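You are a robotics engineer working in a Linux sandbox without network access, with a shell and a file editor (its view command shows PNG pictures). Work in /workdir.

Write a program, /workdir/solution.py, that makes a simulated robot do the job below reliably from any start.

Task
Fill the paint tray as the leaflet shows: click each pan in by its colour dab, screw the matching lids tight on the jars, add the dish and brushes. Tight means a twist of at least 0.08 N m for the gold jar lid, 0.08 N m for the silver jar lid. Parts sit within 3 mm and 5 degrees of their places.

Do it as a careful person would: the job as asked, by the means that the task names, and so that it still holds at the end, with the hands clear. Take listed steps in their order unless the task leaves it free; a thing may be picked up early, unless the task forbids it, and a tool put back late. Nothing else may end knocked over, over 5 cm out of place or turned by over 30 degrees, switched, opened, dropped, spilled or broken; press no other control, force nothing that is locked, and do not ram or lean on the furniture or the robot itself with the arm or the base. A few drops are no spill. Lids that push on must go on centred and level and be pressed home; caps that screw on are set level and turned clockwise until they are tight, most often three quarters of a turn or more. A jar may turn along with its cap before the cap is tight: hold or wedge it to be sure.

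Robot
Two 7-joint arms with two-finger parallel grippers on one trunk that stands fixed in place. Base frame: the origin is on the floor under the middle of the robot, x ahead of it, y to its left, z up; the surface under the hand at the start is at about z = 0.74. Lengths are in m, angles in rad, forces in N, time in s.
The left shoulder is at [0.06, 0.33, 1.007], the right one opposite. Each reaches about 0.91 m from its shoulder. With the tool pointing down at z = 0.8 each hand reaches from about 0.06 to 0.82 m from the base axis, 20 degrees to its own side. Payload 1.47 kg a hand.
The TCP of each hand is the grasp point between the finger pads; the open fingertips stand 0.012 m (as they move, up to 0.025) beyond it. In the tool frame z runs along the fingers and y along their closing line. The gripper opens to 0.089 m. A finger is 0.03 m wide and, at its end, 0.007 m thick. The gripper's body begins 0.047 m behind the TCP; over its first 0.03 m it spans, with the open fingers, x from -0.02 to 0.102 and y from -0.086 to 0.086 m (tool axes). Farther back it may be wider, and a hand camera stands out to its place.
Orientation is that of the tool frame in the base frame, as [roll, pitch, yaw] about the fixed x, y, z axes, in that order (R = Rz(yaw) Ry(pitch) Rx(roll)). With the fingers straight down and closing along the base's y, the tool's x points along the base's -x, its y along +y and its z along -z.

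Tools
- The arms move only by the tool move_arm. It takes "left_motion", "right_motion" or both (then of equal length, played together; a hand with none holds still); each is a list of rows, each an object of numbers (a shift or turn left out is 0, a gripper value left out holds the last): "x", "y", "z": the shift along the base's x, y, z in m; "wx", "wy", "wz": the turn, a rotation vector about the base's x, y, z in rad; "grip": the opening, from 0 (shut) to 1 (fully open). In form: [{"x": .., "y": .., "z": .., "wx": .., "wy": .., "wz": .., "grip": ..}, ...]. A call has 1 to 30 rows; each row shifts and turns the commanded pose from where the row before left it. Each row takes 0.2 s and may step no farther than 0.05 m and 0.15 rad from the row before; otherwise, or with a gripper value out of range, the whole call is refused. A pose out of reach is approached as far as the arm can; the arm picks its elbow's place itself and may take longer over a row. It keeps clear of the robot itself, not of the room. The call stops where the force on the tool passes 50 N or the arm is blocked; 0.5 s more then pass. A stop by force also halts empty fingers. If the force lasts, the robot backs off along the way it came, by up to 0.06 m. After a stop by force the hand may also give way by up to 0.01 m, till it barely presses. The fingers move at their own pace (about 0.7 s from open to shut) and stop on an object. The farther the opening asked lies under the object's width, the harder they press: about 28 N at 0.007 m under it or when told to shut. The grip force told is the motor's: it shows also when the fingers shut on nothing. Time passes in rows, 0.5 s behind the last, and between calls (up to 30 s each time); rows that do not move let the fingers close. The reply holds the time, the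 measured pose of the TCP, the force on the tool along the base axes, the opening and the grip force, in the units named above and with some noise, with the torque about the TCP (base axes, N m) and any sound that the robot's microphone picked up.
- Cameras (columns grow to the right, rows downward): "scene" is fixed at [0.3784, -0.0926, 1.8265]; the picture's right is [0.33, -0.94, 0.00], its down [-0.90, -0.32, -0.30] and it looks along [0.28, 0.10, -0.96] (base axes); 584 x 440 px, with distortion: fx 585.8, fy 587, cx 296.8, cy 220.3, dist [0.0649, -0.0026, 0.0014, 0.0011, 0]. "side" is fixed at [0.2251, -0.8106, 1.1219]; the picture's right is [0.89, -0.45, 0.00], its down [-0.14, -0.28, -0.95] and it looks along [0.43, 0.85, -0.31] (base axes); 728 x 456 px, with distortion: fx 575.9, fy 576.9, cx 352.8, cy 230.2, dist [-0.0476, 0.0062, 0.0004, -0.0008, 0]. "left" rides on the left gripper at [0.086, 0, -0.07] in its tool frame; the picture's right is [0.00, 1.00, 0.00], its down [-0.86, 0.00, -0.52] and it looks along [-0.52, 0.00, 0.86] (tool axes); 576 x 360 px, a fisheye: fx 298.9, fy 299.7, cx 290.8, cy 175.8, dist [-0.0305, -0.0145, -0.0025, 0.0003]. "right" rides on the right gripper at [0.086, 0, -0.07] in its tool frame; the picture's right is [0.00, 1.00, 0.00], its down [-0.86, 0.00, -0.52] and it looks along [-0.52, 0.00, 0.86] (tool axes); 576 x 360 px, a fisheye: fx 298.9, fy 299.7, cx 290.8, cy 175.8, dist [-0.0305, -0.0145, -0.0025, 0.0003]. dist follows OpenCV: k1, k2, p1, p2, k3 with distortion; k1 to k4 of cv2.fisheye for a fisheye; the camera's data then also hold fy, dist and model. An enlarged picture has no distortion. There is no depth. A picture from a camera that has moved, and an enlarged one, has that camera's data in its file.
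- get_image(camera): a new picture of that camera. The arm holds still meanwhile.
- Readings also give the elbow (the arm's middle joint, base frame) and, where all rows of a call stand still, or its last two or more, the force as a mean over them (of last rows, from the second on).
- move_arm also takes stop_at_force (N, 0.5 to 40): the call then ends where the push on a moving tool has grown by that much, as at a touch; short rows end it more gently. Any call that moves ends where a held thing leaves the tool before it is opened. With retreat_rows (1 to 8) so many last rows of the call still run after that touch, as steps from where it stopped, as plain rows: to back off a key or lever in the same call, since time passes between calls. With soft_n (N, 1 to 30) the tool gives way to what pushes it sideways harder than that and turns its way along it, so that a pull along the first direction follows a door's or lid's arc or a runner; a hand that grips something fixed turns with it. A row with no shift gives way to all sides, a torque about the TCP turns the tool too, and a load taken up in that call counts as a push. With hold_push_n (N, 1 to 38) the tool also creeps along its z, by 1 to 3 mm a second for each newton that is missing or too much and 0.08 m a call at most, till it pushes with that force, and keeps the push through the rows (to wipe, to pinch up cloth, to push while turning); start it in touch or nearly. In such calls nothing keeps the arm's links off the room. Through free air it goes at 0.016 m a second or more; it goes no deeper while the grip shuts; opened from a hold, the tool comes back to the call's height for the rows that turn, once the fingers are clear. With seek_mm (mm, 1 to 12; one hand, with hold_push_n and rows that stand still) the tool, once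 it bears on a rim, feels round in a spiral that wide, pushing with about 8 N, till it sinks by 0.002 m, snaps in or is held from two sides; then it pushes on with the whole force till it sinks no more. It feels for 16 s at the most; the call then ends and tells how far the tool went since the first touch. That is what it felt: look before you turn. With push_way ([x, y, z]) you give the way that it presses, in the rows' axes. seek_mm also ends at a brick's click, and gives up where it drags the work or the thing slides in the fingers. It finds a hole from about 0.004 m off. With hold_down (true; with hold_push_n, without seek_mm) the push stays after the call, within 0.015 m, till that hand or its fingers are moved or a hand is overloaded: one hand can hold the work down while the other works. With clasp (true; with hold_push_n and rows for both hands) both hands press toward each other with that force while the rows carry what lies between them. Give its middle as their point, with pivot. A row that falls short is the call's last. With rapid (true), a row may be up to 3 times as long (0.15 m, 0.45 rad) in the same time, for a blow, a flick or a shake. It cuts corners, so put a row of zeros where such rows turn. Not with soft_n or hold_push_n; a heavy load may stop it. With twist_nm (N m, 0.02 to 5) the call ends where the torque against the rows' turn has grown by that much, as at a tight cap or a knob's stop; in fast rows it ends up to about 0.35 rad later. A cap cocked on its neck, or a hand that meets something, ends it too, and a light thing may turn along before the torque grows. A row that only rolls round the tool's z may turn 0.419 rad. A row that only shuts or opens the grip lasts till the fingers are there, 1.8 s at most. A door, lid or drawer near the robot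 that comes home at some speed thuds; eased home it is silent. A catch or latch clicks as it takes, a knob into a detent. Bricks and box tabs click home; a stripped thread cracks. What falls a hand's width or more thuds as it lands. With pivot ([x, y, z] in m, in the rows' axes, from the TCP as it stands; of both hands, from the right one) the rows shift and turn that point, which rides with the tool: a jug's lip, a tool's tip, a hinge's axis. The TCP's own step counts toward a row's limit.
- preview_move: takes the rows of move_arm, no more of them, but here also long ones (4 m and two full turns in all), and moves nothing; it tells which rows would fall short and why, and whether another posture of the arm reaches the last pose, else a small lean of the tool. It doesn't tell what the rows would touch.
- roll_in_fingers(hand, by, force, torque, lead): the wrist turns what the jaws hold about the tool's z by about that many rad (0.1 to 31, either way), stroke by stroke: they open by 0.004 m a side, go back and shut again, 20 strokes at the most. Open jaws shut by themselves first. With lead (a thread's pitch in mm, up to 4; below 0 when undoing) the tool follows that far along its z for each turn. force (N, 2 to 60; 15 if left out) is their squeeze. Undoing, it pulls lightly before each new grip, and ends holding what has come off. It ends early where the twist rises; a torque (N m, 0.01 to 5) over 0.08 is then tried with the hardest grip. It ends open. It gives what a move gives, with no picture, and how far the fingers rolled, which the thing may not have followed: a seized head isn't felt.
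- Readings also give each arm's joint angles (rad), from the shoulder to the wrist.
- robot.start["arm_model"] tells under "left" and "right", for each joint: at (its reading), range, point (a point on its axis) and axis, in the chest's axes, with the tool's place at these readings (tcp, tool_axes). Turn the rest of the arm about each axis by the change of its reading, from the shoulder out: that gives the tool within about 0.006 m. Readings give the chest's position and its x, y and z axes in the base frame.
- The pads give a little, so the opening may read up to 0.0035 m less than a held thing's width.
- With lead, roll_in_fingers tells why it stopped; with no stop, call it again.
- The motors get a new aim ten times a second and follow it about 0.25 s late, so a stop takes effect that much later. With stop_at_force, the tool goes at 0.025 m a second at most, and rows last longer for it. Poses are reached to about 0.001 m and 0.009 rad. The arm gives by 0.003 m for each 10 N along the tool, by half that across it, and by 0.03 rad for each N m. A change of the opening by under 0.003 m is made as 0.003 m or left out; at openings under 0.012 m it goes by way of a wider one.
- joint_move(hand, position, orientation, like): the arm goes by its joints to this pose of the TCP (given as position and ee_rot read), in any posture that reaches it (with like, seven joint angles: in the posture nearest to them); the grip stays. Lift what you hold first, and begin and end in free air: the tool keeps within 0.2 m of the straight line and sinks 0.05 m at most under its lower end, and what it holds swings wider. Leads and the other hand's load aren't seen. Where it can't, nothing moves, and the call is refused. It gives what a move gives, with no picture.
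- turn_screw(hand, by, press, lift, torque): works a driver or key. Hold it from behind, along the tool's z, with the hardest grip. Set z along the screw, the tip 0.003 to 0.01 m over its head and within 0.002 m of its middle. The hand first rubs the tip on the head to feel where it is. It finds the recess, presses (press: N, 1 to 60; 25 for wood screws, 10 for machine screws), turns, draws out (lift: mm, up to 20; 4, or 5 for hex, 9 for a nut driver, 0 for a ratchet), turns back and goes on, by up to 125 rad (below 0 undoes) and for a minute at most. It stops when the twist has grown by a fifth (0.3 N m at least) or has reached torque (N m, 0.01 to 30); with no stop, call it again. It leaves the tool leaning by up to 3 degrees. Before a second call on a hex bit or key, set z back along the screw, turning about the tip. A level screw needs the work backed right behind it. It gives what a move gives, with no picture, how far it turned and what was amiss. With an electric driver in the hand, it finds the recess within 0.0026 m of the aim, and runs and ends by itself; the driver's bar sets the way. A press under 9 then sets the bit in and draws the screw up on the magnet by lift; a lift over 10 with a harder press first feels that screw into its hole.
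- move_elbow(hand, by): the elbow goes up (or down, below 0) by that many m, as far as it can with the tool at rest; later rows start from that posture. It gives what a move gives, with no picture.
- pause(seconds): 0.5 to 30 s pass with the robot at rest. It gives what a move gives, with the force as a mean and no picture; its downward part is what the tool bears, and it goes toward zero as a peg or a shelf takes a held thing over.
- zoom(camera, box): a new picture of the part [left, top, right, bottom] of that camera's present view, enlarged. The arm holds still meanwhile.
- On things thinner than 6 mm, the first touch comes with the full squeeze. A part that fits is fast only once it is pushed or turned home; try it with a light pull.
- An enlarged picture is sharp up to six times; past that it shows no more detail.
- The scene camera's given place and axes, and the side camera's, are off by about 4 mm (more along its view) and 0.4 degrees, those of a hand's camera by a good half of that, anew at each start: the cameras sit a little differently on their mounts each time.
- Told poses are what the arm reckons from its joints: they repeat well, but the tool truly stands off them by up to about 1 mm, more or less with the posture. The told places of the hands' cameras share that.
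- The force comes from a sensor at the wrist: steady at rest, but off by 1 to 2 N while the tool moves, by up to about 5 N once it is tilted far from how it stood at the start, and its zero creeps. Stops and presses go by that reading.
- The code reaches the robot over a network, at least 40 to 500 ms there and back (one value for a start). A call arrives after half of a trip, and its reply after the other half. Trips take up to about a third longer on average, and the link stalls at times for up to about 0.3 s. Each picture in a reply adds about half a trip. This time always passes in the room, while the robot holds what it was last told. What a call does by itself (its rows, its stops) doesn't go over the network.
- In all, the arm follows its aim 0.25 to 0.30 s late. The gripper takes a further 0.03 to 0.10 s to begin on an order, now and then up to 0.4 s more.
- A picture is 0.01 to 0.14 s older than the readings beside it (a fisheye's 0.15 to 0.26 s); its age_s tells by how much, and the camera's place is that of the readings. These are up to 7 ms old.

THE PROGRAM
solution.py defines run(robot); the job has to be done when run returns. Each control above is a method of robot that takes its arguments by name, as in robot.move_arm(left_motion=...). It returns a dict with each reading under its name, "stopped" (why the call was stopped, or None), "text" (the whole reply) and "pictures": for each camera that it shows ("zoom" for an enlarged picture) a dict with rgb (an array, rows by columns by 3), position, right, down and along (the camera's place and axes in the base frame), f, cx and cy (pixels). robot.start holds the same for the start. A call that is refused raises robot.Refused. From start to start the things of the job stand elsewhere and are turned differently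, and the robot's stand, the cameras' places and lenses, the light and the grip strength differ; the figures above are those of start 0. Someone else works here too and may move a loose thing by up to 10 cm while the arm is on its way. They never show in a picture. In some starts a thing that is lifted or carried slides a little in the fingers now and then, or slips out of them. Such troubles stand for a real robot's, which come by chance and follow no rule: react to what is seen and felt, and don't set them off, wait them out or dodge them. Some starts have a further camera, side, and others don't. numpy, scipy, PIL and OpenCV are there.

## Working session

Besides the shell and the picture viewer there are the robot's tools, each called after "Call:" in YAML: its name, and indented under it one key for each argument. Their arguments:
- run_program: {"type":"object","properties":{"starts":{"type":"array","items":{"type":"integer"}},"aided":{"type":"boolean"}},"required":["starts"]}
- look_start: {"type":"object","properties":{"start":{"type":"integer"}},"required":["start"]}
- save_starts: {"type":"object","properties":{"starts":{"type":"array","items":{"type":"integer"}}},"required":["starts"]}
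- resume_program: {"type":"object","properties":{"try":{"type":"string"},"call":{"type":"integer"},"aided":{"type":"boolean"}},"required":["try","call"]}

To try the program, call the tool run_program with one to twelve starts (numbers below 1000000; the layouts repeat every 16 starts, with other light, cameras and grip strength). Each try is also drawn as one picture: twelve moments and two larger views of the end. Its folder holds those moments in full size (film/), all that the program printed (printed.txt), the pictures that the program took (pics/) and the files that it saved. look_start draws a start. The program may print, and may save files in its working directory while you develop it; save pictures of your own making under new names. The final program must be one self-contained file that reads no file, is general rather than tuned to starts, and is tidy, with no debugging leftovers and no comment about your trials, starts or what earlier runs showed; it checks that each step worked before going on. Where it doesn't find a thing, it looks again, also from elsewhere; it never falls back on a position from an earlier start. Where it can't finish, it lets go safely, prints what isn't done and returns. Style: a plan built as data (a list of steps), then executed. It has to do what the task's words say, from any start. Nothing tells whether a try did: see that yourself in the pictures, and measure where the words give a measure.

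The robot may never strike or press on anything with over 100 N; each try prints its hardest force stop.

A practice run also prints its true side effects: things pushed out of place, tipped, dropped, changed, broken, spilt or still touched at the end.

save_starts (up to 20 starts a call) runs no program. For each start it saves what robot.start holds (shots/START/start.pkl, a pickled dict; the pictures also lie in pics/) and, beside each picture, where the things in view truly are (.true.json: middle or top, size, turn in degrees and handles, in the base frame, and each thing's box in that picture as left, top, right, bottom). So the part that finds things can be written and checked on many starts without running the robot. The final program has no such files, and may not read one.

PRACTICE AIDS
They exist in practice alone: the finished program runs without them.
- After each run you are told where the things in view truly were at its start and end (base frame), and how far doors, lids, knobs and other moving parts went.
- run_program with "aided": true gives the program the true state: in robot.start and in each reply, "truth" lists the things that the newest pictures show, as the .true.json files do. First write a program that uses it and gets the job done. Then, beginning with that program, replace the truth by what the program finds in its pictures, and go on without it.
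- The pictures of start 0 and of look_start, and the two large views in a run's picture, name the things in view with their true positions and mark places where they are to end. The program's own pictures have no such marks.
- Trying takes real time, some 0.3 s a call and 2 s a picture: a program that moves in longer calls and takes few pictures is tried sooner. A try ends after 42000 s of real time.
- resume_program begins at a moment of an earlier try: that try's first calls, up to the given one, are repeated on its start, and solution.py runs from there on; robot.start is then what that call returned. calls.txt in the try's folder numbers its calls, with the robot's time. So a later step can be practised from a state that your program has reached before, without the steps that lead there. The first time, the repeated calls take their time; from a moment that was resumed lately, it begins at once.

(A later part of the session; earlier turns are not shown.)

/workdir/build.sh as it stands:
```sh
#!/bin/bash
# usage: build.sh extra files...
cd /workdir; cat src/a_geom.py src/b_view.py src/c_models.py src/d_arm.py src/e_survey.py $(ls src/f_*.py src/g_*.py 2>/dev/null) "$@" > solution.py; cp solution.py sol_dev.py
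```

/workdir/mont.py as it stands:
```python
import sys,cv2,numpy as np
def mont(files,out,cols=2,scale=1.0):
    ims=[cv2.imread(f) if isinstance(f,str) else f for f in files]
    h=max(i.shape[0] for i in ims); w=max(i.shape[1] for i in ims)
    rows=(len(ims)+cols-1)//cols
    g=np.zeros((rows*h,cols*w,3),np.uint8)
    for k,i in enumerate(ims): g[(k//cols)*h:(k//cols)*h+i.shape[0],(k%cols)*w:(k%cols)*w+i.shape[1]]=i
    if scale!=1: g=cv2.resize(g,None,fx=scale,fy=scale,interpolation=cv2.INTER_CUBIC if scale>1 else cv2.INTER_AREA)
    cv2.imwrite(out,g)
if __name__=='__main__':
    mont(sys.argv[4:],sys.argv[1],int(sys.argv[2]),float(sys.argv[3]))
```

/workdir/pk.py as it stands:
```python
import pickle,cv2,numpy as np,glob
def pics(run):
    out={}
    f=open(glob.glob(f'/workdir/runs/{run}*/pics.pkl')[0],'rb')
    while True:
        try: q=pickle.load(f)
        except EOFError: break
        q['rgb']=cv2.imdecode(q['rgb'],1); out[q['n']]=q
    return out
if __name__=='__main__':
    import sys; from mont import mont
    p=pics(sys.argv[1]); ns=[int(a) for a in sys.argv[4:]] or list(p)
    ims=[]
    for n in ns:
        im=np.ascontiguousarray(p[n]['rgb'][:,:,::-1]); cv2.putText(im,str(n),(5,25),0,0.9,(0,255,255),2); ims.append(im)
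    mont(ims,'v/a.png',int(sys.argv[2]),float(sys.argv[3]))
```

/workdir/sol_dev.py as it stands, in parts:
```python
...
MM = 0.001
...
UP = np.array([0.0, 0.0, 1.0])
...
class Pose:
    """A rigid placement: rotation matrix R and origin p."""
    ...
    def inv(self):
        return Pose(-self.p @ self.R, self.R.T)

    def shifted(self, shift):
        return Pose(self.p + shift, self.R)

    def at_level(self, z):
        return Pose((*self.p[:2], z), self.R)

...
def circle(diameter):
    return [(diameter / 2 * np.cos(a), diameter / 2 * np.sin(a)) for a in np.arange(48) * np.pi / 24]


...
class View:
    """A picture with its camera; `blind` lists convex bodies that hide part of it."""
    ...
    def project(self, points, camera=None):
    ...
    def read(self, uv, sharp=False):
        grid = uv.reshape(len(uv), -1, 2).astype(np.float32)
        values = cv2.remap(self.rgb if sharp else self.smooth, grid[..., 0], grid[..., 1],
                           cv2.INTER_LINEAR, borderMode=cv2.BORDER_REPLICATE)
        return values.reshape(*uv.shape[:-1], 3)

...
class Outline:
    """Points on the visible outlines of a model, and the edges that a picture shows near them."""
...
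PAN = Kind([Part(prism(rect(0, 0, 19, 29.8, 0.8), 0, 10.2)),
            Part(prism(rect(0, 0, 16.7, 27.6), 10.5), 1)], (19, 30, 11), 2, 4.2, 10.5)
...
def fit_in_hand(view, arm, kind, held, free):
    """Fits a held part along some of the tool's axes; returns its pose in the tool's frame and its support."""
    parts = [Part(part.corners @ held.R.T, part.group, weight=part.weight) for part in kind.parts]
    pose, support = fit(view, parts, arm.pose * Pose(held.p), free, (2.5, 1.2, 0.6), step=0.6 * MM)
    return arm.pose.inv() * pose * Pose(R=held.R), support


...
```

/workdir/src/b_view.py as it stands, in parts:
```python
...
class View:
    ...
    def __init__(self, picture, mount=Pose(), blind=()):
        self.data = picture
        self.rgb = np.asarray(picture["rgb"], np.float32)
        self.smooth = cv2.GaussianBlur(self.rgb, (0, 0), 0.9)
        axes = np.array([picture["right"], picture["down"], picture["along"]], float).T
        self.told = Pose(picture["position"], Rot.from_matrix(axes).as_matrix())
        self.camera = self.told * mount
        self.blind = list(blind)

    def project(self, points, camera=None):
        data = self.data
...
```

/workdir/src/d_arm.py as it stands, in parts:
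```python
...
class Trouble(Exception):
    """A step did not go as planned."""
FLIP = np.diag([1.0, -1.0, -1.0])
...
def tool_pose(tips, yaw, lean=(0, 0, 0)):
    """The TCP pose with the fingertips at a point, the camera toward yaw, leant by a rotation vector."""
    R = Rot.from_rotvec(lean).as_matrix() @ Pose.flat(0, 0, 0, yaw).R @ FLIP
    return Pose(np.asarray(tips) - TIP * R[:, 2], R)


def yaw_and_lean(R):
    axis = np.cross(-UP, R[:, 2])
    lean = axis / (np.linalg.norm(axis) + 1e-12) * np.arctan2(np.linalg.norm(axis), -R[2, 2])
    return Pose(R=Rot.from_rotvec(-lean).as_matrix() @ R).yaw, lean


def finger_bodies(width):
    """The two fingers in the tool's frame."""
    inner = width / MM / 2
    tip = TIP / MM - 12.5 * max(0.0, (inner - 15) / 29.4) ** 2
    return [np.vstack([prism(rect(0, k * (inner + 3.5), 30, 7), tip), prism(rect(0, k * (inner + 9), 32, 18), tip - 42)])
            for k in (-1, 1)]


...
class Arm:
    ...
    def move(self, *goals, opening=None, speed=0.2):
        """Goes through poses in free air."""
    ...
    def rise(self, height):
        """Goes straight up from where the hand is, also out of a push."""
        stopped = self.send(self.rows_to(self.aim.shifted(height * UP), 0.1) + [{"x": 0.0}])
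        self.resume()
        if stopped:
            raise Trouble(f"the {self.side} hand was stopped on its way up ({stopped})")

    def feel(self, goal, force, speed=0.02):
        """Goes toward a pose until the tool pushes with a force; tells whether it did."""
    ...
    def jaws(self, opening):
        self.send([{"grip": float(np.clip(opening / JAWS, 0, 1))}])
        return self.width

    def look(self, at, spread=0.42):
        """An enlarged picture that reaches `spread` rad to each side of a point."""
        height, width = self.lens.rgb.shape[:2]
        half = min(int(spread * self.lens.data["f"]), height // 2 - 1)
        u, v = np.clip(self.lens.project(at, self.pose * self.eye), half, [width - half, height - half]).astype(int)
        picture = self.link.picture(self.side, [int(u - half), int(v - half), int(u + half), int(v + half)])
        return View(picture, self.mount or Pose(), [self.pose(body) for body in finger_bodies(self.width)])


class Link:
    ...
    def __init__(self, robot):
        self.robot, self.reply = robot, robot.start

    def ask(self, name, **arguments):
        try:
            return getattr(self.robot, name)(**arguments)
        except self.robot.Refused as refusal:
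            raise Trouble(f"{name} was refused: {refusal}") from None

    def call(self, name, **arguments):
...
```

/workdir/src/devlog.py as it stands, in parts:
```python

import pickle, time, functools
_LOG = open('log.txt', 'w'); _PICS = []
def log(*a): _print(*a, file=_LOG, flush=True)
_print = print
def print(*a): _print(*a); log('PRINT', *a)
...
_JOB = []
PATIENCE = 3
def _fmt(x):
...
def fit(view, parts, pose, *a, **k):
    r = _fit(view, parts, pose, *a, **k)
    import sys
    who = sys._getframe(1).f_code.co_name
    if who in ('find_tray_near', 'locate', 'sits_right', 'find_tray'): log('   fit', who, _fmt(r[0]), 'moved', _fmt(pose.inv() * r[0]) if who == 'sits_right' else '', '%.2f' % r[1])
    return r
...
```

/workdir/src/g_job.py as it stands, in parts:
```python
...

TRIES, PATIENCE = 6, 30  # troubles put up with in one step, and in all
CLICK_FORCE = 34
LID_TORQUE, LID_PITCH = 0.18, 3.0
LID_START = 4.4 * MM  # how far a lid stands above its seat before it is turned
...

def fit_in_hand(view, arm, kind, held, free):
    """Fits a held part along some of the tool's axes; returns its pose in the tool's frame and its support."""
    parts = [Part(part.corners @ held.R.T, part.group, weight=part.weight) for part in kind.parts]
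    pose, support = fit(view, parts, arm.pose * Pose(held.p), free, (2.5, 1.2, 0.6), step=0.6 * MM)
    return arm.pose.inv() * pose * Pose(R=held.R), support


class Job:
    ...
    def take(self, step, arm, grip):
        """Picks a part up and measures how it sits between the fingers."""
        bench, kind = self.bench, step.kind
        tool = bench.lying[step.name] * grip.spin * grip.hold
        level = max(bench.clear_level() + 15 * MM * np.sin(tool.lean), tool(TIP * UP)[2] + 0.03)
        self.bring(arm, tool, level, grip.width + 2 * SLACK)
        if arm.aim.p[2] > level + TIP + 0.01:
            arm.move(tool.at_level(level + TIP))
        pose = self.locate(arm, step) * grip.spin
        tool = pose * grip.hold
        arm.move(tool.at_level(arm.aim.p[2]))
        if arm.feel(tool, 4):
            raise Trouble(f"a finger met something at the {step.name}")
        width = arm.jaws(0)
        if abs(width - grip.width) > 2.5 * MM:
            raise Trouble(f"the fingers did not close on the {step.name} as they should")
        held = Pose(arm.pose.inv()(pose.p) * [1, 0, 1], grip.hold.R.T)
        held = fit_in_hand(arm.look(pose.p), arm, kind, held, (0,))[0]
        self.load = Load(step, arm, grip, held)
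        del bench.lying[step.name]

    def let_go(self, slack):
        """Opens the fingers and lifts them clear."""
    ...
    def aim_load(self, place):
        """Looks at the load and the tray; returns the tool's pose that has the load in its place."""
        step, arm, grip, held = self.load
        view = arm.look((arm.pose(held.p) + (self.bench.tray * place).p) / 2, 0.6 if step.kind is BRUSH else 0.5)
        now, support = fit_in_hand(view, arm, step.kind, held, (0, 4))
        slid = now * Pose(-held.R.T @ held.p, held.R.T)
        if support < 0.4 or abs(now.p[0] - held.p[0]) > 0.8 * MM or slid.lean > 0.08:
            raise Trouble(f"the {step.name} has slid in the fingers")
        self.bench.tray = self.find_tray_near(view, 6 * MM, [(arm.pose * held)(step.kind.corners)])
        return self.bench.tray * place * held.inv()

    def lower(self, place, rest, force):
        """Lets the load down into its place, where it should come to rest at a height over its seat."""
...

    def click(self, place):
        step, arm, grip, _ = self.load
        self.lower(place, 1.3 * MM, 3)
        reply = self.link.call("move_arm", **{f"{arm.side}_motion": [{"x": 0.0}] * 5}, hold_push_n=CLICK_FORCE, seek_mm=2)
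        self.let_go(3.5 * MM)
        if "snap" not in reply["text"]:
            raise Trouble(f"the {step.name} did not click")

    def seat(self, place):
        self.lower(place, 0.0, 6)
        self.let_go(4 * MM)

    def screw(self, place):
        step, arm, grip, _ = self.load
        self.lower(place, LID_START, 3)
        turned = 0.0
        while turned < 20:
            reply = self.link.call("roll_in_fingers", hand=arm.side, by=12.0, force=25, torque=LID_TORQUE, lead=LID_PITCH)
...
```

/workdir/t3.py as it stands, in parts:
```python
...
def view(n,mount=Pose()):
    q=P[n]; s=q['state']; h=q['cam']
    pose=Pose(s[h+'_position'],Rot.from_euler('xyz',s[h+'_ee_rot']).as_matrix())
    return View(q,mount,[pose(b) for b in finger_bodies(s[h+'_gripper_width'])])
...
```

```bash
cd /workdir; grep -v "pic scene" runs/017_start0/log.txt | cut -c1-260 | sed -n '5,90p'
```

```text
  c3 14.3 move r n=26  [0.2191, -0.5206, 1.0738] [0.503 0.005] F [0.1, 0.0, 0.1] w 0.0888 0.1 j7 -1.1 el 1.24
   fit find_tray <604.4 66.7 756.0|-14.0 0.0> moved  0.83
  c11 25.2 move r n=19  [0.5631, 0.0371, 0.9239] [0.626 0.002] F [0.1, -0.3, 0.5] w 0.0888 0.1 j7 0.2 el 1.22
  c12 pic right
   fit find_tray_near <590.8 62.6 757.5|-14.0 0.0> moved  0.86
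   fit find_tray_near <590.6 62.6 756.0|-14.1 0.0> moved  0.64
  c13 30.5 move r n=18  [0.622, 0.0354, 0.8484] [2.782 0.004] F [0.2, -0.4, 0.3] w 0.0888 0.1 j7 -1.9 el 1.14
  c14 pic right
   fit find_tray_near <597.6 61.1 757.6|-14.2 0.0> moved  0.95
   fit find_tray_near <598.0 61.3 756.0|-14.2 0.0> moved  0.53
  c15 35.0 move r n=13  [0.5839, 0.0117, 0.8742] [1.376 0.005] F [0.1, -0.3, 0.2] w 0.0888 0.0 j7 -0.6 el 1.20
  c16 pic right
   fit find_tray_near <592.7 61.0 757.3|-14.0 0.0> moved  0.90
   fit find_tray_near <592.7 60.7 756.0|-14.0 0.0> moved  0.67
  c17 39.6 move r n=14  [0.5409, 0.07, 0.8491] [-0.105  0.003] F [-0.1, -0.1, 0.2] w 0.0888 0.2 j7 0.9 el 1.21
  c18 pic right
   fit find_tray_near <591.2 64.8 757.3|-14.0 0.0> moved  0.91
   fit find_tray_near <590.8 65.1 756.0|-13.9 0.0> moved  0.66
  c19 44.0 move r n=13  [0.5735, 0.0994, 0.8642] [-1.501  0.006] F [0.0, -0.3, 0.3] w 0.0888 0.1 j7 2.2 el 1.17
  c20 pic right
   fit find_tray_near <595.4 66.6 757.2|-13.9 0.0> moved  0.94
   fit find_tray_near <595.2 67.1 756.0|-13.9 0.0> moved  0.73
mount right <0.3 -3.1 -0.5|-0.1 0.3> tray <594.4 63.4 756.0|-13.8 0.0>
  c21 51.5 move r n=28  [0.2193, -0.522, 1.0744] [0.501 0.003] F [-0.3, -0.1, 0.1] w 0.0888 0.1 j7 -0.8 el 1.20
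  c22 55.6 move l n=17  [0.552, 0.0855, 0.9254] [-0.462  0.006] F [0.3, 0.0, 0.4] w 0.0888 0.0 j7 0.0 el 1.27
  c23 pic left
   fit find_tray_near <592.5 64.1 754.6|-14.1 0.0> moved  0.91
   fit find_tray_near <592.9 63.7 756.0|-14.1 0.0> moved  0.78
  c24 60.9 move l n=18  [0.6028, 0.0137, 0.8506] [1.674 0.004] F [0.2, -0.1, -0.1] w 0.0888 0.0 j7 2.1 el 1.21
  c25 pic left
   fit find_tray_near <595.5 63.0 753.9|-14.0 0.0> moved  0.88
   fit find_tray_near <595.0 63.7 756.0|-14.0 0.0> moved  0.40
  c26 65.2 move l n=13  [0.5464, 0.0468, 0.8755] [0.269 0.003] F [-0.4, -0.1, -0.4] w 0.0888 0.1 j7 0.8 el 1.26
  c27 pic left
   fit find_tray_near <593.2 63.2 754.2|-14.0 0.0> moved  0.89
   fit find_tray_near <593.9 63.2 756.0|-13.8 0.0> moved  0.53
  c28 69.7 move l n=14  [0.5787, 0.1121, 0.8498] [-1.199  0.003] F [-0.3, -0.1, -0.6] w 0.0888 0.1 j7 -0.7 el 1.25
  c29 pic left
   fit find_tray_near <593.6 65.6 754.0|-14.1 0.0> moved  0.93
   fit find_tray_near <594.5 64.7 756.0|-14.2 0.0> moved  0.53
  c30 73.8 move l n=12  [0.6385, 0.087, 0.8649] [-2.601  0.003] F [-0.2, 0.4, 0.0] w 0.0888 0.0 j7 -2.0 el 1.20
  c31 pic left
   fit find_tray_near <595.3 65.6 754.3|-13.9 0.0> moved  0.97
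   fit find_tray_near <594.9 65.1 756.0|-13.9 0.0> moved  0.62
mount left <0.2 0.4 -2.2|-0.1 0.3> tray <594.5 64.3 756.0|-14.0 0.0>
TAKE white pan left grip<0.0 0.0 29.0|0.0 0.0>
  c32 81.5 move l n=27  [0.6833, 0.4671, 0.8053] [1.063 0.005] F [-0.1, -0.3, 0.1] w 0.0424 0.1 j7 0.7 el 1.18
  c33 pic left
   fit locate <681.2 462.5 740.0|60.8 0.0> moved  0.76
  c34 82.9 move l n=2  [0.6822, 0.463, 0.8053] [1.061 0.005] F [0.1, 0.1, 0.0] w 0.0424 0.1 j7 0.7 el 1.18
  c35 85.6 move l n=10 stop_=4 [0.6821, 0.4629, 0.7678] [1.061 0.005] F [-0.2, -0.2, 0.0] w 0.0424 0.0 j7 0.7 el 1.17
  c36 86.7 move l n=1  [0.6821, 0.4633, 0.7683] [1.061 0.003] F [0.1, 0.1, 0.2] w 0.03 27.9 j7 0.7 el 1.17
  c37 pic left
fit_in_hand left -> (<-0.7 0.0 28.3|-0.0 0.0> 0.6089) 
  c38 90.5 move l n=13  [0.4884, 0.1404, 0.809] [-0.244  0.002] F [-0.3, 0.0, 0.0] w 0.03 27.8 j7 0.2 el 1.28
  c39 pic left
fit_in_hand left -> (<-0.1 -0.0 28.3|-0.0 3.9> 0.8508) 
   fit find_tray_near <594.7 64.6 756.0|-13.9 0.0> moved  0.89
   fit find_tray_near <594.7 64.6 756.0|-13.9 0.0> moved  0.89
  c40 92.2 move l n=2  [0.4897, 0.1413, 0.8086] [-0.243  0.001] F [0.2, -0.2, -0.1] w 0.03 27.6 j7 0.2 el 1.28
  c41 94.0 move l n=5 stop_=4 [0.4888, 0.141, 0.7904] [-0.243  0.001] F [-0.2, -0.3, 0.3] w 0.03 28.4 j7 0.2 el 1.27
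  c42 95.1 move l n=2  [0.489, 0.1409, 0.7909] [-0.243  0.001] F [-0.1, -0.2, 0.3] w 0.03 28.5 j7 0.2 el 1.27
  c43 96.8 move l n=5 stop_=3 [0.4891, 0.1406, 0.7854] [-0.243  0.001] F [-0.1, -0.4, 0.4] w 0.03 27.5 j7 0.2 el 1.27 stop 5 (left hand): FORCE
lower <-121.9 48.0 0.0|0.0 0.0> -> 0.0011 
  c44 114.1 move l n=5 hold_=34 seek_=2 [0.489, 0.1408, 0.7853] [-0.276  0.01 ] F [-0.5, -2.8, 8.2] w 0.03 27.9 j7 0.2 el 1.27 the left tool went since the first touch: [-0.0001, 0.0003, 0.0]
  c45 115.6 move l n=1  [0.4889, 0.1409, 0.7853] [-0.276  0.011] F [-0.2, -0.1, 0.2] w 0.0368 0.0 j7 0.2 el 1.27
  c46 116.9 move l n=3  [0.4869, 0.1432, 0.8115] [-0.258  0.005] F [0.0, -0.1, 0.0] w 0.0368 0.1 j7 0.2 el 1.28
PRINT white pan: the white pan did not click
RECOVER
  c47 118.0 move l n=1  [0.4869, 0.1431, 0.8114] [-0.258  0.005] F [0.0, 0.0, 0.0] w 0.0488 0.1 j7 0.2 el 1.28
  c48 119.4 move l n=3  [0.4867, 0.1432, 0.842] [-0.258  0.005] F [-0.1, -0.1, -0.4] w 0.0488 0.1 j7 0.2 el 1.29
PERFORM white pan
SURVEY
  c49 123.3 move l n=16  [0.2196, 0.52, 1.0739] [-0.501  0.004] F [-0.1, -0.4, 0.0] w 0.0488 0.1 j7 -0.9 el 1.22
   fit find_tray <605.0 66.8 756.0|-14.2 0.0> moved  0.82
  c57 133.4 move l n=14  [0.5902, 0.2477, 1.1218] [0.003 0.445] F [-0.2, 0.1, 0.6] w 0.0888 0.0 j7 0.2 el 1.30
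  c58 pic left
  c59 pic left
  c60 pic left
  c61 pic left
  c62 pic left
   fit find_tray <595.5 64.6 756.0|-14.2 0.0> moved  0.81
  c63 142.0 move l n=14  [0.2198, 0.5198, 1.0746] [-0.499  0.002] F [0.0, 0.1, -0.3] w 0.0888 0.0 j7 -0.9 el 1.22
  c64 145.7 move r n=14  [0.59, -0.2481, 1.1223] [0.003 0.447] F [-0.1, -0.6, 0.2] w 0.0888 0.1 j7 0.2 el 1.30
  c65 pic right
  c66 pic right
```

```bash
cd /workdir && python - <<'E'
p='src/g_job.py'; s=open(p).read()
a=s.index("    def click(self, place):"); b=s.index("    def seat(self, place):")
s=s[:a]+'''    def click(self, place):
        step, arm, grip, _ = self.load
        self.link.heard = ""
        self.lower(place, PAN_START, 3)
        arm.feel(arm.aim.shifted(-0.02 * UP), HELD_PUSH, 0.01)
        self.let_go(3.5 * MM)
        if "snap" not in self.link.heard:
            top = (self.bench.tray * place)(PAN.size[2] * UP)
            press = tool_pose(top, yaw_and_lean(arm.aim.R)[0])
            arm.move(press.at_level(arm.aim.p[2]), opening=0.0)
            arm.feel(press.shifted(5 * MM * UP), 4) or arm.feel(press.shifted(-0.025 * UP), TIP_PUSH, 0.01)
            arm.rise(0.03)
            arm.jaws(0.045)
        if "snap" not in self.link.heard:
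            raise Trouble(f"the {step.name} did not click")

'''+s[b:]
s=s.replace("CLICK_FORCE = 34\n","HELD_PUSH, TIP_PUSH = 24, 39  # on a pan between the fingers, and under their shut tips\nPAN_START = 1.2 * MM  # how far a pan stands above its seat before it clicks\n")
open(p,'w').write(s)
p='src/d_arm.py'; s=open(p).read()
s=s.replace('''        self.robot, self.reply = robot, robot.start
''','''        self.robot, self.reply = robot, robot.start
        self.heard = ""  # the sounds picked up since this was last cleared
''')
s=s.replace('''            return getattr(self.robot, name)(**arguments)
        except self.robot.Refused as refusal:
            raise Trouble(f"{name} was refused: {refusal}") from None
''','''            reply = getattr(self.robot, name)(**arguments)
        except self.robot.Refused as refusal:
            raise Trouble(f"{name} was refused: {refusal}") from None
        self.heard += " ".join(line for line in reply["text"].splitlines() if "heard" in line)
        return reply
''')
open(p,'w').write(s)
E
./build.sh src/devlog.py && python -c "import solution" ; rm -f log.txt; grep -h "heard" runs/0*/log.txt | cut -c1-250 | head -5
```

```text
  c21 43.8 move l n=11 {'stop_at_force': 30} [0.4874, 0.1408, 0.7849] [-3.136, -0.002, -0.248] F [-0.4, 1.1, 1.3] Tz -0.01 w 0.03 28.4 j7 0.892 el 1.18 heard: snap stop 9 (left hand): FORCE
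  c39 71.0 move l n=11 {'stop_at_force': 30} [0.5133, 0.135, 0.7849] [3.141, 0.002, -0.248] F [-0.1, 0.1, 0.6] Tz 0.01 w 0.03 27.5 j7 0.846 el 1.1741 heard: snap stop 9 (left hand): FORCE
  c56 95.0 move l n=11 {'stop_at_force': 20} [0.5381, 0.1295, 0.7852] [-3.142, 0.0, -0.252] F [-0.5, 0.7, -0.7] Tz 0.0 w 0.03 27.5 j7 0.798 el 1.1699 heard: snap stop 7 (left hand): FORCE
  c75 123.2 move l n=11 {'stop_at_force': 30} [0.5642, 0.1231, 0.7849] [-3.14, 0.002, -0.253] F [-2.5, -0.1, 2.0] Tz 0.01 w 0.03 28.2 j7 0.737 el 1.1669 heard: snap stop 9 (left hand): FORCE
```

Call:
run_program:
  starts: [0]

```text
start 0: the program ran to its end; ended at 440 s after 265 calls; force stops 0; side effects: none; picture: runs/018_start0/film.png
truly, at the start (base frame, m): paint tray middle [0.594, 0.064, 0.755], turned -14.0 degrees; gold wax jar middle [0.613, -0.283, 0.757], turned -38.0 degrees; silver wax jar middle [0.561, -0.186, 0.757], turned -102.0 degrees; mixing dish middle [0.619, -0.393, 0.748], turned -113.0 degrees; blue paintbrush middle [0.739, -0.24, 0.756], turned -90.0 degrees; blue paintbrush middle [0.781, -0.24, 0.756], turned -90.0 degrees; white paint pan middle [0.681, 0.463, 0.746], turned 61.0 degrees; yellow paint pan middle [0.606, 0.416, 0.746], turned 44.0 degrees; orange paint pan middle [0.652, 0.339, 0.746], turned 5.0 degrees; red paint pan middle [0.645, 0.233, 0.746], turned 12.0 degrees; pink paint pan middle [0.841, 0.321, 0.746], turned 113.0 degrees; purple paint pan middle [0.487, 0.299, 0.746], turned -77.0 degrees; blue paint pan middle [0.699, 0.293, 0.746], turned 175.0 degrees; teal paint pan middle [0.576, 0.324, 0.746], turned 56.0 degrees; green paint pan middle [0.724, 0.231, 0.746], turned 59.0 degrees; brown paint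 pan middle [0.545, 0.384, 0.746], turned -144.0 degrees
truly, at the end (base frame, m): paint tray middle [0.596, 0.065, 0.755], turned -14.0 degrees; gold wax jar middle [0.613, -0.283, 0.757], turned -38.0 degrees; silver wax jar middle [0.561, -0.186, 0.757], turned -102.0 degrees; mixing dish middle [0.619, -0.393, 0.748], turned -113.0 degrees; blue paintbrush middle [0.739, -0.24, 0.756], turned -90.0 degrees; blue paintbrush middle [0.781, -0.24, 0.756], turned -90.0 degrees; white paint pan middle [0.49, 0.142, 0.762], turned -14.0 degrees; yellow paint pan middle [0.515, 0.135, 0.762], turned -14.0 degrees; orange paint pan middle [0.54, 0.129, 0.762], turned -14.0 degrees; red paint pan middle [0.565, 0.122, 0.762], turned -14.0 degrees; pink paint pan middle [0.59, 0.116, 0.762], turned 166.0 degrees; purple paint pan middle [0.616, 0.109, 0.762], turned -14.0 degrees; blue paint pan middle [0.476, 0.089, 0.762], turned 166.0 degrees; teal paint pan middle [0.501, 0.083, 0.762], turned -14.0 degrees; green paint pan middle [0.527, 0.076, 0.762], turned -14.0 degrees; brown paint pan middle [0.55, -0.08, 0.746], turned 140.0 degrees
teal pan: the teal pan has slid in the fingers
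green pan: the green pan has slid in the fingers
brown pan: the brown pan has slid in the fingers
not done: ['brown pan', 'grey pan', 'black pan', 'gold jar', 'silver jar', 'gold lid', 'silver lid', 'dish', 'first brush', 'second brush']
```

```bash
cd /workdir; grep -E "^(TAKE|RELAY|fit_in_hand|lower|sits_right|PRINT|SET_DOWN|free_spot)|snap|fit locate|fit sits" runs/018_start0/log.txt | cut -c1-170
```

```text
TAKE white pan left grip<0.0 0.0 29.0|0.0 0.0>
   fit locate <680.9 462.3 740.0|60.9 0.0> moved  0.80
fit_in_hand left -> (<-0.5 0.0 28.9|-0.0 0.0> 0.5140) 
fit_in_hand left -> (<-0.6 0.0 28.9|-0.0 3.5> 0.8913) 
lower <-121.9 48.0 0.0|0.0 0.0> -> 0.0012 
  c49 107.8 move l n=16 stop_=39 [0.4877, 0.1406, 0.7922] [-0.244  0.002] F [-0.8, 0.7, 2.2] w 0.0 22.2 j7 0.2 el 1.27 heard: snap stop 13 (left hand): FORCE
   fit sits_right <488.5 140.5 756.0|-13.8 0.0> moved <0.8 0.1 0.0|0.2 0.0> 0.52
sits_right -> True 
TAKE yellow pan left grip<0.0 0.0 29.0|0.0 0.0>
   fit locate <606.5 416.3 740.0|43.6 0.0> moved  0.87
fit_in_hand left -> (<0.1 -0.0 29.1|0.0 0.0> 0.7360) 
fit_in_hand left -> (<0.4 0.0 29.1|0.0 2.0> 0.7527) 
lower <-95.9 48.0 0.0|0.0 0.0> -> 0.0013 
  c64 130.4 move l n=11 stop_=24 [0.5137, 0.1343, 0.7852] [-0.246  0.004] F [-0.6, -0.3, -1.5] w 0.03 28.4 j7 0.2 el 1.26 heard: snap stop 8 (left hand): FORCE
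   fit sits_right <513.5 135.2 756.0|-13.8 0.0> moved <0.1 0.1 0.0|0.3 0.0> 0.75
sits_right -> True 
TAKE orange pan left grip<0.0 0.0 29.0|0.0 0.0>
   fit locate <651.5 338.8 740.0|5.5 0.0> moved  0.86
fit_in_hand left -> (<-0.2 0.0 29.1|-0.0 0.0> 0.9548) 
fit_in_hand left -> (<-0.7 0.0 29.1|0.0 2.5> 0.7582) 
lower <-69.9 48.0 0.0|0.0 0.0> -> 0.0011 
  c79 152.3 move l n=11 stop_=24 [0.5389, 0.1282, 0.7852] [-0.246  0.004] F [-3.2, -0.4, 1.6] w 0.03 28.3 j7 0.2 el 1.25 heard: snap stop 8 (left hand): FORCE
   fit sits_right <538.9 128.7 756.0|-14.2 0.0> moved <0.2 0.1 0.0|0.0 0.0> 0.76
sits_right -> True 
TAKE red pan left grip<0.0 0.0 29.0|0.0 0.0>
   fit locate <644.6 232.8 740.0|11.6 0.0> moved  0.85
fit_in_hand left -> (<-0.0 -0.0 28.9|0.0 0.0> 0.8427) 
fit_in_hand left -> (<-0.5 -0.0 28.9|-0.0 2.0> 0.7473) 
lower <-43.9 48.0 0.0|0.0 0.0> -> 0.0011 
  c95 174.0 move l n=11 stop_=24 [0.5638, 0.1218, 0.7848] [-0.246  0.002] F [0.2, 0.4, -0.5] w 0.03 27.5 j7 0.2 el 1.24 heard: snap stop 9 (left hand): FORCE
   fit sits_right <564.5 122.1 756.0|-14.0 0.0> moved <0.1 -0.0 0.0|0.2 0.0> 0.79
sits_right -> True 
RELAY pink pan
free_spot pink pan -> <670.0 200.0 740.0|78.0 0.0> 
TAKE pink pan left grip<0.0 4.5 30.3|-90.0 37.2>
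   fit locate <841.8 320.9 740.0|112.6 0.0> moved  1.00
fit_in_hand left -> (<-16.0 0.0 27.7|-90.0 37.2> 0.8852) 
SET_DOWN <670.0 200.0 740.0|78.0 0.0>
TAKE pink pan left grip<0.0 0.0 29.0|180.0 0.0>
   fit locate <668.9 199.7 740.0|78.0 0.0> moved  0.82
fit_in_hand left -> (<-0.4 -0.0 29.2|180.0 0.0> 0.7303) 
fit_in_hand left -> (<-0.9 -0.0 29.2|180.0 2.5> 0.8043) 
lower <-17.9 48.0 0.0|180.0 0.0> -> 0.0012 
  c126 226.0 move l n=16 stop_=39 [0.589, 0.1163, 0.7922] [-0.25   0.005] F [-2.3, 0.5, 3.6] w 0.0 22.3 j7 0.3 el 1.22 heard: snap stop 14 (left hand): FORCE
   fit sits_right <589.7 115.6 756.0|-12.7 0.0> moved <0.5 0.0 0.0|1.5 0.0> 0.58
sits_right -> True 
TAKE purple pan left grip<0.0 0.0 29.0|180.0 0.0>
   fit locate <487.3 300.0 740.0|103.0 0.0> moved  0.82
fit_in_hand left -> (<0.0 0.0 28.5|180.0 0.0> 0.7528) 
fit_in_hand left -> (<-0.1 0.0 28.5|180.0 2.4> 0.7198) 
lower <8.1 48.0 0.0|180.0 0.0> -> 0.0012 
  c147 259.3 move l n=16 stop_=39 [0.6143, 0.1095, 0.7921] [-0.248  0.002] F [-2.4, 0.7, 3.1] w 0.0 22.7 j7 0.3 el 1.21 heard: snap stop 14 (left hand): FORCE
   fit sits_right <615.3 109.6 756.0|-13.9 0.0> moved <0.0 0.1 0.0|0.5 0.0> 0.79
sits_right -> True 
TAKE blue pan left grip<0.0 0.0 29.0|0.0 0.0>
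   fit locate <698.7 293.5 740.0|-4.9 0.0> moved  0.84
fit_in_hand left -> (<-0.1 0.0 29.4|0.0 0.0> 0.7571) 
fit_in_hand left -> (<0.1 0.0 29.4|0.0 1.4> 0.7582) 
lower <-121.9 -6.0 0.0|0.0 0.0> -> 0.0013 
  c167 289.8 move l n=16 stop_=39 [0.4765, 0.0893, 0.7922] [-0.25   0.001] F [-0.2, -0.6, 0.4] w 0.0 22.4 j7 0.4 el 1.27 heard: snap stop 12 (left hand): FORCE
   fit sits_right <475.3 89.8 756.0|-14.4 0.0> moved <-0.6 0.1 0.0|-0.1 0.0> 0.72
sits_right -> True 
TAKE teal pan left grip<0.0 0.0 29.0|0.0 0.0>
   fit locate <575.6 324.2 740.0|56.4 0.0> moved  0.83
fit_in_hand left -> (<0.5 0.0 28.5|0.0 0.0> 0.7910) 
fit_in_hand left -> (<-0.9 0.0 28.5|0.0 1.4> 0.7486) 
PRINT teal pan: the teal pan has slid in the fingers
free_spot teal pan -> <390.0 80.0 740.0|-37.2 0.0> 
SET_DOWN <390.0 80.0 740.0|-37.2 0.0>
TAKE teal pan left grip<0.0 0.0 29.0|180.0 0.0>
   fit locate <390.4 81.0 740.0|142.8 0.0> moved  0.83
fit_in_hand left -> (<-0.1 0.0 29.7|180.0 0.0> 0.7542) 
fit_in_hand left -> (<-0.0 0.0 29.7|180.0 2.3> 0.7634) 
lower <-95.9 -6.0 0.0|180.0 0.0> -> 0.0014 
  c207 349.2 move l n=11 stop_=24 [0.5006, 0.0827, 0.7859] [-0.248  0.002] F [-0.6, 0.3, 0.6] w 0.03 28.4 j7 0.4 el 1.26 heard: snap stop 8 (left hand): FORCE
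   fit sits_right <501.4 83.3 756.0|-13.9 0.0> moved <0.1 0.0 0.0|0.4 0.0> 0.78
sits_right -> True 
TAKE green pan left grip<0.0 0.0 29.0|0.0 0.0>
   fit locate <724.3 231.0 740.0|58.4 0.0> moved  0.86
fit_in_hand left -> (<0.2 -0.0 29.7|0.0 0.0> 0.7542) 
fit_in_hand left -> (<-0.6 -0.0 29.7|0.0 2.0> 0.7473) 
PRINT green pan: the green pan has slid in the fingers
free_spot green pan -> <390.0 80.0 740.0|-37.2 0.0> 
SET_DOWN <390.0 80.0 740.0|-37.2 0.0>
TAKE green pan left grip<0.0 0.0 29.0|180.0 0.0>
   fit locate <390.0 79.4 740.0|142.5 0.0> moved  0.86
fit_in_hand left -> (<-0.2 -0.0 29.2|180.0 0.0> 0.7528) 
fit_in_hand left -> (<-0.4 -0.0 29.2|180.0 1.1> 0.7760) 
lower <-69.9 -6.0 0.0|180.0 0.0> -> 0.0013 
  c247 409.8 move l n=11 stop_=24 [0.5268, 0.0765, 0.7852] [-0.25   0.002] F [-0.5, -0.9, -1.6] w 0.03 27.8 j7 0.3 el 1.25 heard: snap stop 9 (left hand): FORCE
   fit sits_right <526.7 76.8 756.0|-14.5 0.0> moved <-0.1 0.0 0.0|-0.2 0.0> 0.75
sits_right -> True 
TAKE brown pan left grip<0.0 0.0 29.0|0.0 0.0>
   fit locate <544.7 383.3 740.0|36.2 0.0> moved  0.86
fit_in_hand left -> (<0.7 0.0 28.6|0.0 0.0> 0.7557) 
fit_in_hand left -> (<-0.6 0.0 28.6|0.0 1.7> 0.7582) 
PRINT brown pan: the brown pan has slid in the fingers
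free_spot brown pan -> <550.0 -80.0 740.0|-39.9 0.0> 
SET_DOWN <550.0 -80.0 740.0|-39.9 0.0>
PRINT not done: ['brown pan', 'grey pan', 'black pan', 'gold jar', 'silver jar', 'gold lid', 'silver lid', 'dish', 'first brush', 'second brush']
```

```bash
cd /workdir && grep -B1 "^fit_in_hand" runs/018_start0/log.txt | grep pic | awk '{print $1}' | tr '\n' ' '; grep -n -A14 "TAKE teal" runs/018_start0/log.txt | head -16 | cut -c1-150; python pk.py 018 2 0.8 $(grep -A12 "TAKE teal" runs/018_start0/log.txt | grep pic | head -3 | awk '{print substr($1,2)}') 
```

```text
c37 c39 c58 c60 c73 c75 c88 c90 c104 c115 c117 c135 c137 c156 c158 c176 c178 c200 c202 c216 c218 c240 c242 c256 c258 286:TAKE teal pan left grip<0.0 0.0 29.0|0.0 0.0>
287-  c171 296.2 move l n=12  [0.5745, 0.3253, 0.8056] [1.065 0.005] F [-0.1, -0.3, -0.2] w 0.0416 0.0 j7 1.1 el 1.26
288-  c172 pic left
289-   fit locate <575.6 324.2 740.0|56.4 0.0> moved  0.83
290-  c173 297.7 move l n=2  [0.5757, 0.3245, 0.8055] [0.986 0.004] F [-0.3, -0.4, -0.5] w 0.0416 0.1 j7 1.0 el 1.26
291-  c174 300.4 move l n=10 stop_=4 [0.5752, 0.3243, 0.7684] [0.986 0.004] F [-0.1, -0.8, 0.0] w 0.0416 0.1 j7 1.0 el 1.25
292-  c175 301.5 move l n=1  [0.575, 0.3244, 0.7685] [0.988 0.004] F [-0.1, -1.0, -0.1] w 0.03 27.6 j7 1.0 el 1.25
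293-  c176 pic left
294-fit_in_hand left -> (<0.5 0.0 28.5|0.0 0.0> 0.7910) 
295-  c177 304.9 move l n=12  [0.5003, 0.0826, 0.8096] [-0.246  0.003] F [0.2, -0.4, -0.6] w 0.03 27.8 j7 0.4 el 1.26
296-  c178 pic left
297-fit_in_hand left -> (<-0.9 0.0 28.5|0.0 1.4> 0.7486) 
298-PRINT teal pan: the teal pan has slid in the fingers
299-RECOVER
300-  c179 306.5 move l n=3  [0.5009, 0.0832, 0.8394] [-0.246  0.005] F [0.0, -0.5, -0.5] w 0.03 27.8 j7 0.4 el 1.27
--
```

View /workdir/v/a.png

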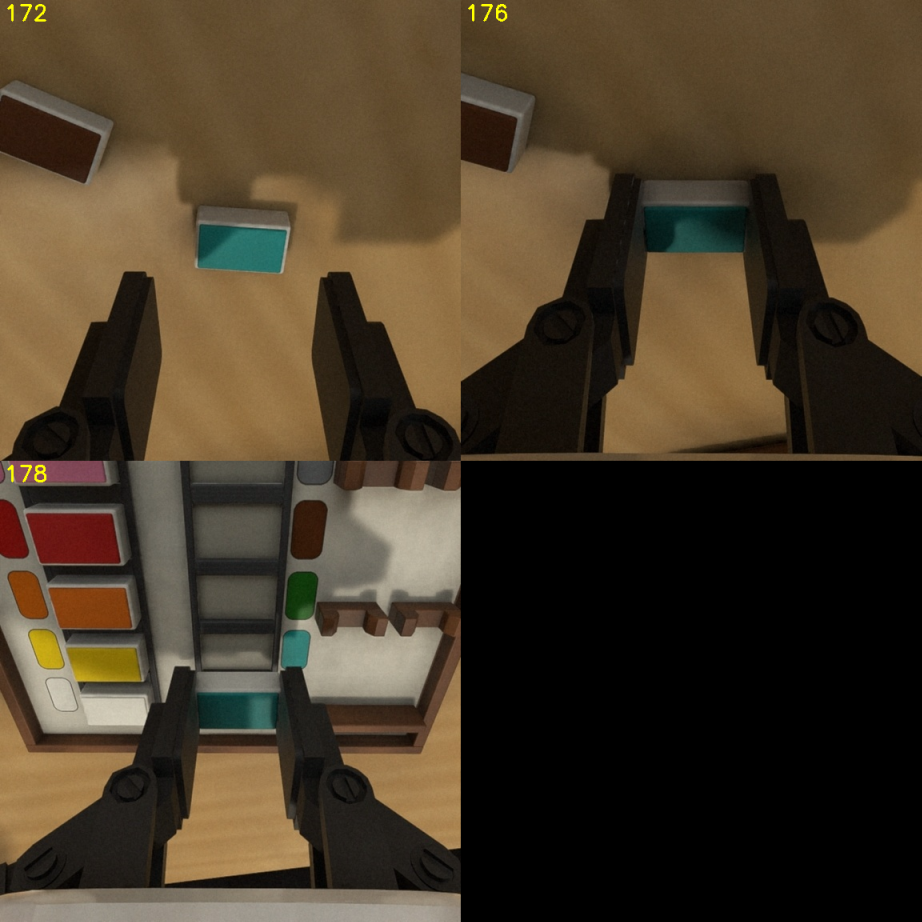

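```bash
cd /workdir && cat > off.py <<'E'
import sys; sys.path.insert(0,'/workdir')
import glob as _g
exec(''.join(open(f).read() for f in sorted(_g.glob('/workdir/src/[a-g]_*.py')) if 'survey0' not in f))
from pk import pics
from mont import mont
class FakeArm:
    def __init__(s,q):
        st=q['state']; h=q['cam']; s.side=h
        s.pose=Pose(st[h+'_position'],Rot.from_euler('xyz',st[h+'_ee_rot']).as_matrix()); s.width=st[h+'_gripper_width']
        s.mount=Pose(*q['mounts'][h]) if h in q['mounts'] else Pose()
        s.view=View(q,s.mount,[s.pose(b) for b in finger_bodies(s.width)])
def draw(view,items,centre=None,r=110,k=3):
    im=np.clip(view.rgb,0,255).astype(np.uint8)[:,:,::-1]
    im=np.clip((im/255.)**0.7*255,0,255).astype(np.uint8)
    if centre is None: u0=v0=0
    else:
        u0,v0=np.clip(view.project(centre).astype(int)-r,0,None); im=im[v0:v0+2*r,u0:u0+2*r]
    im=cv2.resize(im,None,fx=k,fy=k,interpolation=cv2.INTER_CUBIC)
    for parts,pose,col in items:
        o=Outline(view,parts,pose,step=0.8*MM)
        for u,v in view.project(pose(o.points)): cv2.circle(im,(int((u-u0+.5)*k),int((v-v0+.5)*k)),1,col,-1)
    return im
def fmt(x): return '<%.2f %.2f %.2f|%.1f %.1f>' % (*(x.p / MM), np.degrees(x.yaw), np.degrees(x.lean))
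E
cat > t4.py <<'E'
from off import *
P=pics('018'); ims=[]
for n,x,z in ((176,0.5,28.5),(178,0.5,28.5),(256,0.7,28.6),(258,0.7,28.6)):
    a=FakeArm(P[n]); held=Pose([x*MM,0,z*MM],FLIP)
    r=[fit_in_hand(a.view,a,PAN,held,f) for f in ((0,),(0,4),(0,2),(0,2,4))]
    print(n,[(fmt(p),round(s,2)) for p,s in r])
    ims.append(draw(a.view,[(PAN.parts,a.pose*r[0][0],(0,0,255))],a.pose(held.p),100,2.5))
mont(ims,'v/a.png',2,1)
E
python t4.py
```

```text
176 [('<0.47 0.00 28.50|0.0 0.0>', 0.79), ('<0.06 0.00 28.50|0.0 2.4>', 0.76), ('<-1.29 0.00 30.64|0.0 0.0>', 0.75), ('<-1.77 0.00 30.86|0.0 1.8>', 0.77)]
178 [('<-0.60 0.00 28.50|-0.0 0.0>', 0.82), ('<-0.88 0.00 28.50|0.0 1.4>', 0.75), ('<-2.04 0.00 30.26|-0.0 0.0>', 0.75), ('<-2.18 0.00 30.23|0.0 0.8>', 0.74)]
256 [('<0.72 0.00 28.60|0.0 0.0>', 0.76), ('<0.51 0.00 28.60|0.0 1.3>', 0.76), ('<-1.44 -0.00 31.24|0.0 0.0>', 0.76), ('<-1.59 0.00 31.23|0.0 0.9>', 0.76)]
258 [('<-0.33 -0.00 28.60|-0.0 0.0>', 0.75), ('<-0.61 -0.00 28.60|-0.0 1.6>', 0.76), ('<-2.25 -0.00 30.96|-0.0 0.0>', 0.75), ('<-2.30 -0.00 30.67|-0.0 1.5>', 0.78)]
```

View /workdir/v/a.png

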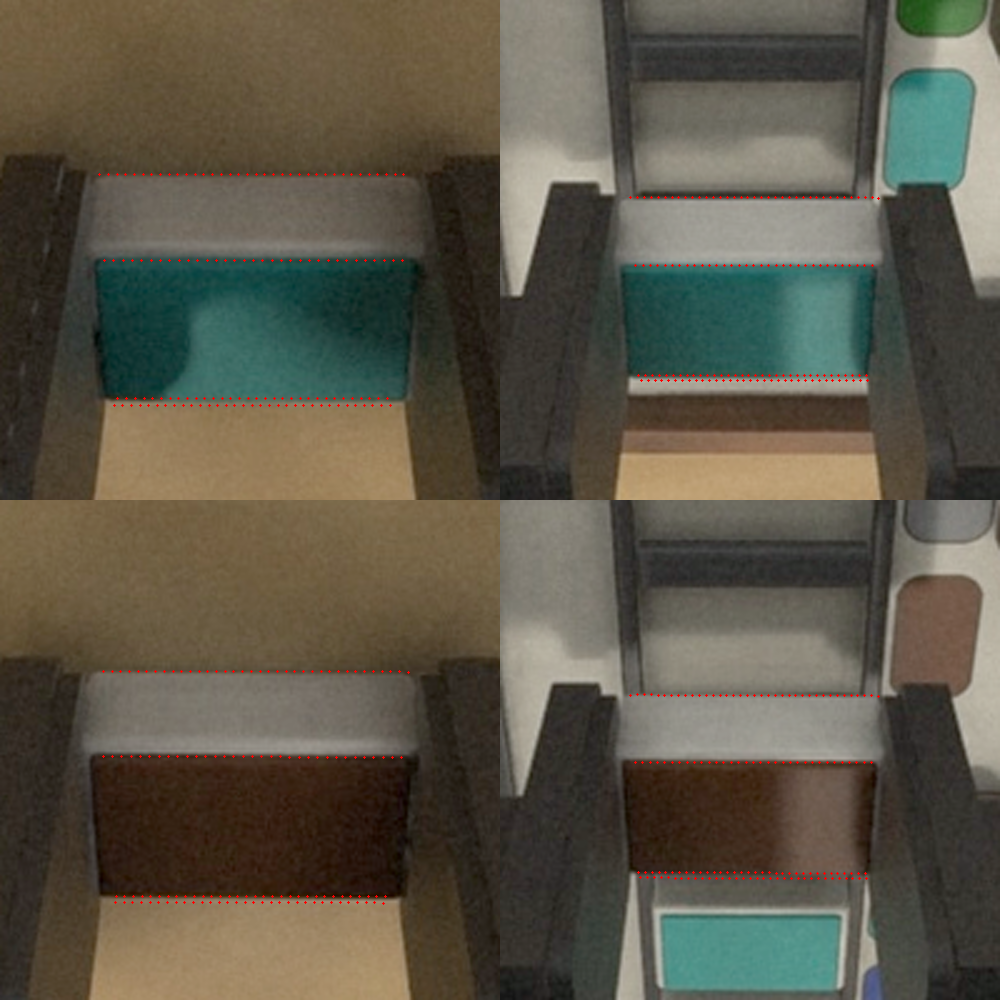

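```bash
cd /workdir && cat > t4.py <<'E'
from off import *
P=pics('018')
for n in (37,39,58,60,172,176,178,200,202,216,218,256,258):
    a=FakeArm(P[n]); e=a.pose.inv()*a.view.told
    print(n,(e.p/MM).round(2),Rot.from_matrix(e.R).as_rotvec().round(4),P[n]['f'],P[n]['cx'],P[n]['cy'],P[n]['rgb'].shape,P[n].get('age_s'))
print(P[176].keys())
E
python t4.py
```

```text
37 [ 85.87   0.14 -70.2 ] [-0.425  -0.4273  1.5273] 547.3 295.4 158.8 (576, 576, 3) 0.222
39 [ 85.26  -0.29 -70.47] [-0.4244 -0.4247  1.5284] 434.3 292.4 211.0 (576, 576, 3) 0.218
58 [ 85.94  -0.21 -70.06] [-0.4256 -0.4281  1.5277] 548.4 295.6 161.0 (576, 576, 3) 0.241
60 [ 86.46  -0.73 -69.83] [-0.4279 -0.4266  1.527 ] 435.4 294.9 213.0 (576, 576, 3) 0.216
172 [ 85.86   0.15 -69.93] [-0.425  -0.4276  1.5288] 593.5 292.7 276.7 (576, 576, 3) 0.217
176 [ 86.45   0.16 -70.05] [-0.4269 -0.4267  1.5294] 548.4 290.1 161.5 (576, 576, 3) 0.23
178 [ 85.5   -0.72 -70.06] [-0.4288 -0.4267  1.5286] 435.4 294.9 213.0 (576, 576, 3) 0.241
200 [ 85.18  -0.55 -70.36] [-0.426  -0.4268  1.5284] 550.6 292.7 166.1 (576, 576, 3) 0.219
202 [ 85.6   -0.11 -70.44] [-0.4255 -0.4261  1.5299] 436.5 289.8 215.5 (576, 576, 3) 0.228
216 [ 86.05  -0.17 -69.97] [-0.4264 -0.4267  1.5276] 549.7 292.7 163.6 (576, 576, 3) 0.217
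218 [ 85.66  -0.15 -70.  ] [-0.4271 -0.4266  1.5279] 435.4 292.3 213.2 (576, 576, 3) 0.216
256 [ 86.09  -0.32 -70.1 ] [-0.4268 -0.4256  1.5279] 548.4 290.1 161.5 (576, 576, 3) 0.229
258 [ 85.44  -0.74 -70.3 ] [-0.4289 -0.4252  1.5276] 435.4 292.3 213.2 (576, 576, 3) 0.224
dict_keys(['position', 'right', 'down', 'along', 'f', 'cx', 'cy', 'age_s', 'rgb', 'cam', 'state', 'n', 'mounts'])
```

```bash
cd /workdir && python - <<'E'
p='src/d_arm.py'; s=open(p).read()
s=s.replace('''        return View(picture, self.mount or Pose(), [self.pose(body) for body in finger_bodies(self.width)])
''','''        view = View(picture, self.mount or Pose())
        view.tool = view.told * self.eye.inv()
        view.blind = [view.tool(body) for body in finger_bodies(self.width)]
        return view
''')
open(p,'w').write(s)
p='src/b_view.py'; s=open(p).read()
s=s.replace("        self.blind = list(blind)\n","        self.blind = list(blind)\n        self.tool = None  # the pose of the hand that took the picture, if one did\n")
open(p,'w').write(s)
p='src/g_job.py'; s=open(p).read()
s=s.replace("def fit_in_hand(view, arm, kind, held, free):","def fit_in_hand(view, kind, held, free):")
s=s.replace("fit(view, parts, arm.pose * Pose(held.p), free","fit(view, parts, view.tool * Pose(held.p), free")
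s=s.replace("    return arm.pose.inv() * pose * Pose(R=held.R), support","    return view.tool.inv() * pose * Pose(R=held.R), support")
s=s.replace("fit_in_hand(arm.look(pose.p), arm, kind, held, (0,))","fit_in_hand(arm.look(pose.p), kind, held, (0,))")
s=s.replace('''        now, support = fit_in_hand(view, arm, step.kind, held, (0, 4))
        slid = now * Pose(-held.R.T @ held.p, held.R.T)
        if support < 0.4 or abs(now.p[0] - held.p[0]) > 0.8 * MM or slid.lean > 0.08:
''','''        now, support = fit_in_hand(view, step.kind, held, (0,))
        turned = fit_in_hand(view, step.kind, now, (0, 4))[0]
        if support < 0.4 or abs(now.p[0] - held.p[0]) > 0.7 * MM or turned.lean > held.lean + 0.1:
''')
s=s.replace("[(arm.pose * held)(step.kind.corners)]","[(view.tool * held)(step.kind.corners)]")
open(p,'w').write(s)
p='src/devlog.py'; s=open(p).read()
s=s.replace("PATIENCE = 3","PATIENCE = 6")
open(p,'w').write(s)
p='off.py'; s=open(p).read()
s=s.replace("        s.mount=","        s.pose=View(q).told*EYE.inv()\n        s.mount=").replace("for b in finger_bodies(s.width)])\n","for b in finger_bodies(s.width)]); s.view.tool=s.pose\n")
s=s.replace("class FakeArm","import pickle\n_s=pickle.load(open('/workdir/shots/0/start.pkl','rb'))\nEYE=Pose(_s['left_position'],Rot.from_euler('xyz',_s['left_ee_rot']).as_matrix()).inv()*View(_s['pictures']['left']).told\nclass FakeArm")
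open(p,'w').write(s)
E
python -c "
from off import *
print(EYE.p,EYE.R)
P=pics('018')
for n,x,z in ((176,0.5,28.5),(178,0.5,28.5),(256,0.7,28.6),(258,0.7,28.6),(216,0,29.7),(218,0,29.7)):
    a=FakeArm(P[n]); print(n,fmt(fit_in_hand(a.view,PAN,Pose([x*MM,0,z*MM],FLIP),(0,))[0]))
"
./build.sh src/devlog.py && python -c "import solution" ; rm -f log.txt
```

```text
[ 0.08519957  0.00079192 -0.06989954] [[-5.75654700e-04 -8.56361392e-01 -5.16376640e-01]
 [ 9.99999581e-01 -1.25675955e-04 -9.06374123e-04]
 [ 7.11287678e-04 -5.16376946e-01  8.56361106e-01]]
176 <-0.35 -0.00 28.50|0.0 0.0>
178 <-0.30 0.00 28.50|-0.0 0.0>
256 <0.24 0.00 28.60|0.0 0.0>
258 <0.22 -0.00 28.60|0.0 0.0>
216 <-0.29 -0.00 29.70|-0.0 0.0>
218 <-0.29 0.00 29.70|0.0 0.0>
```

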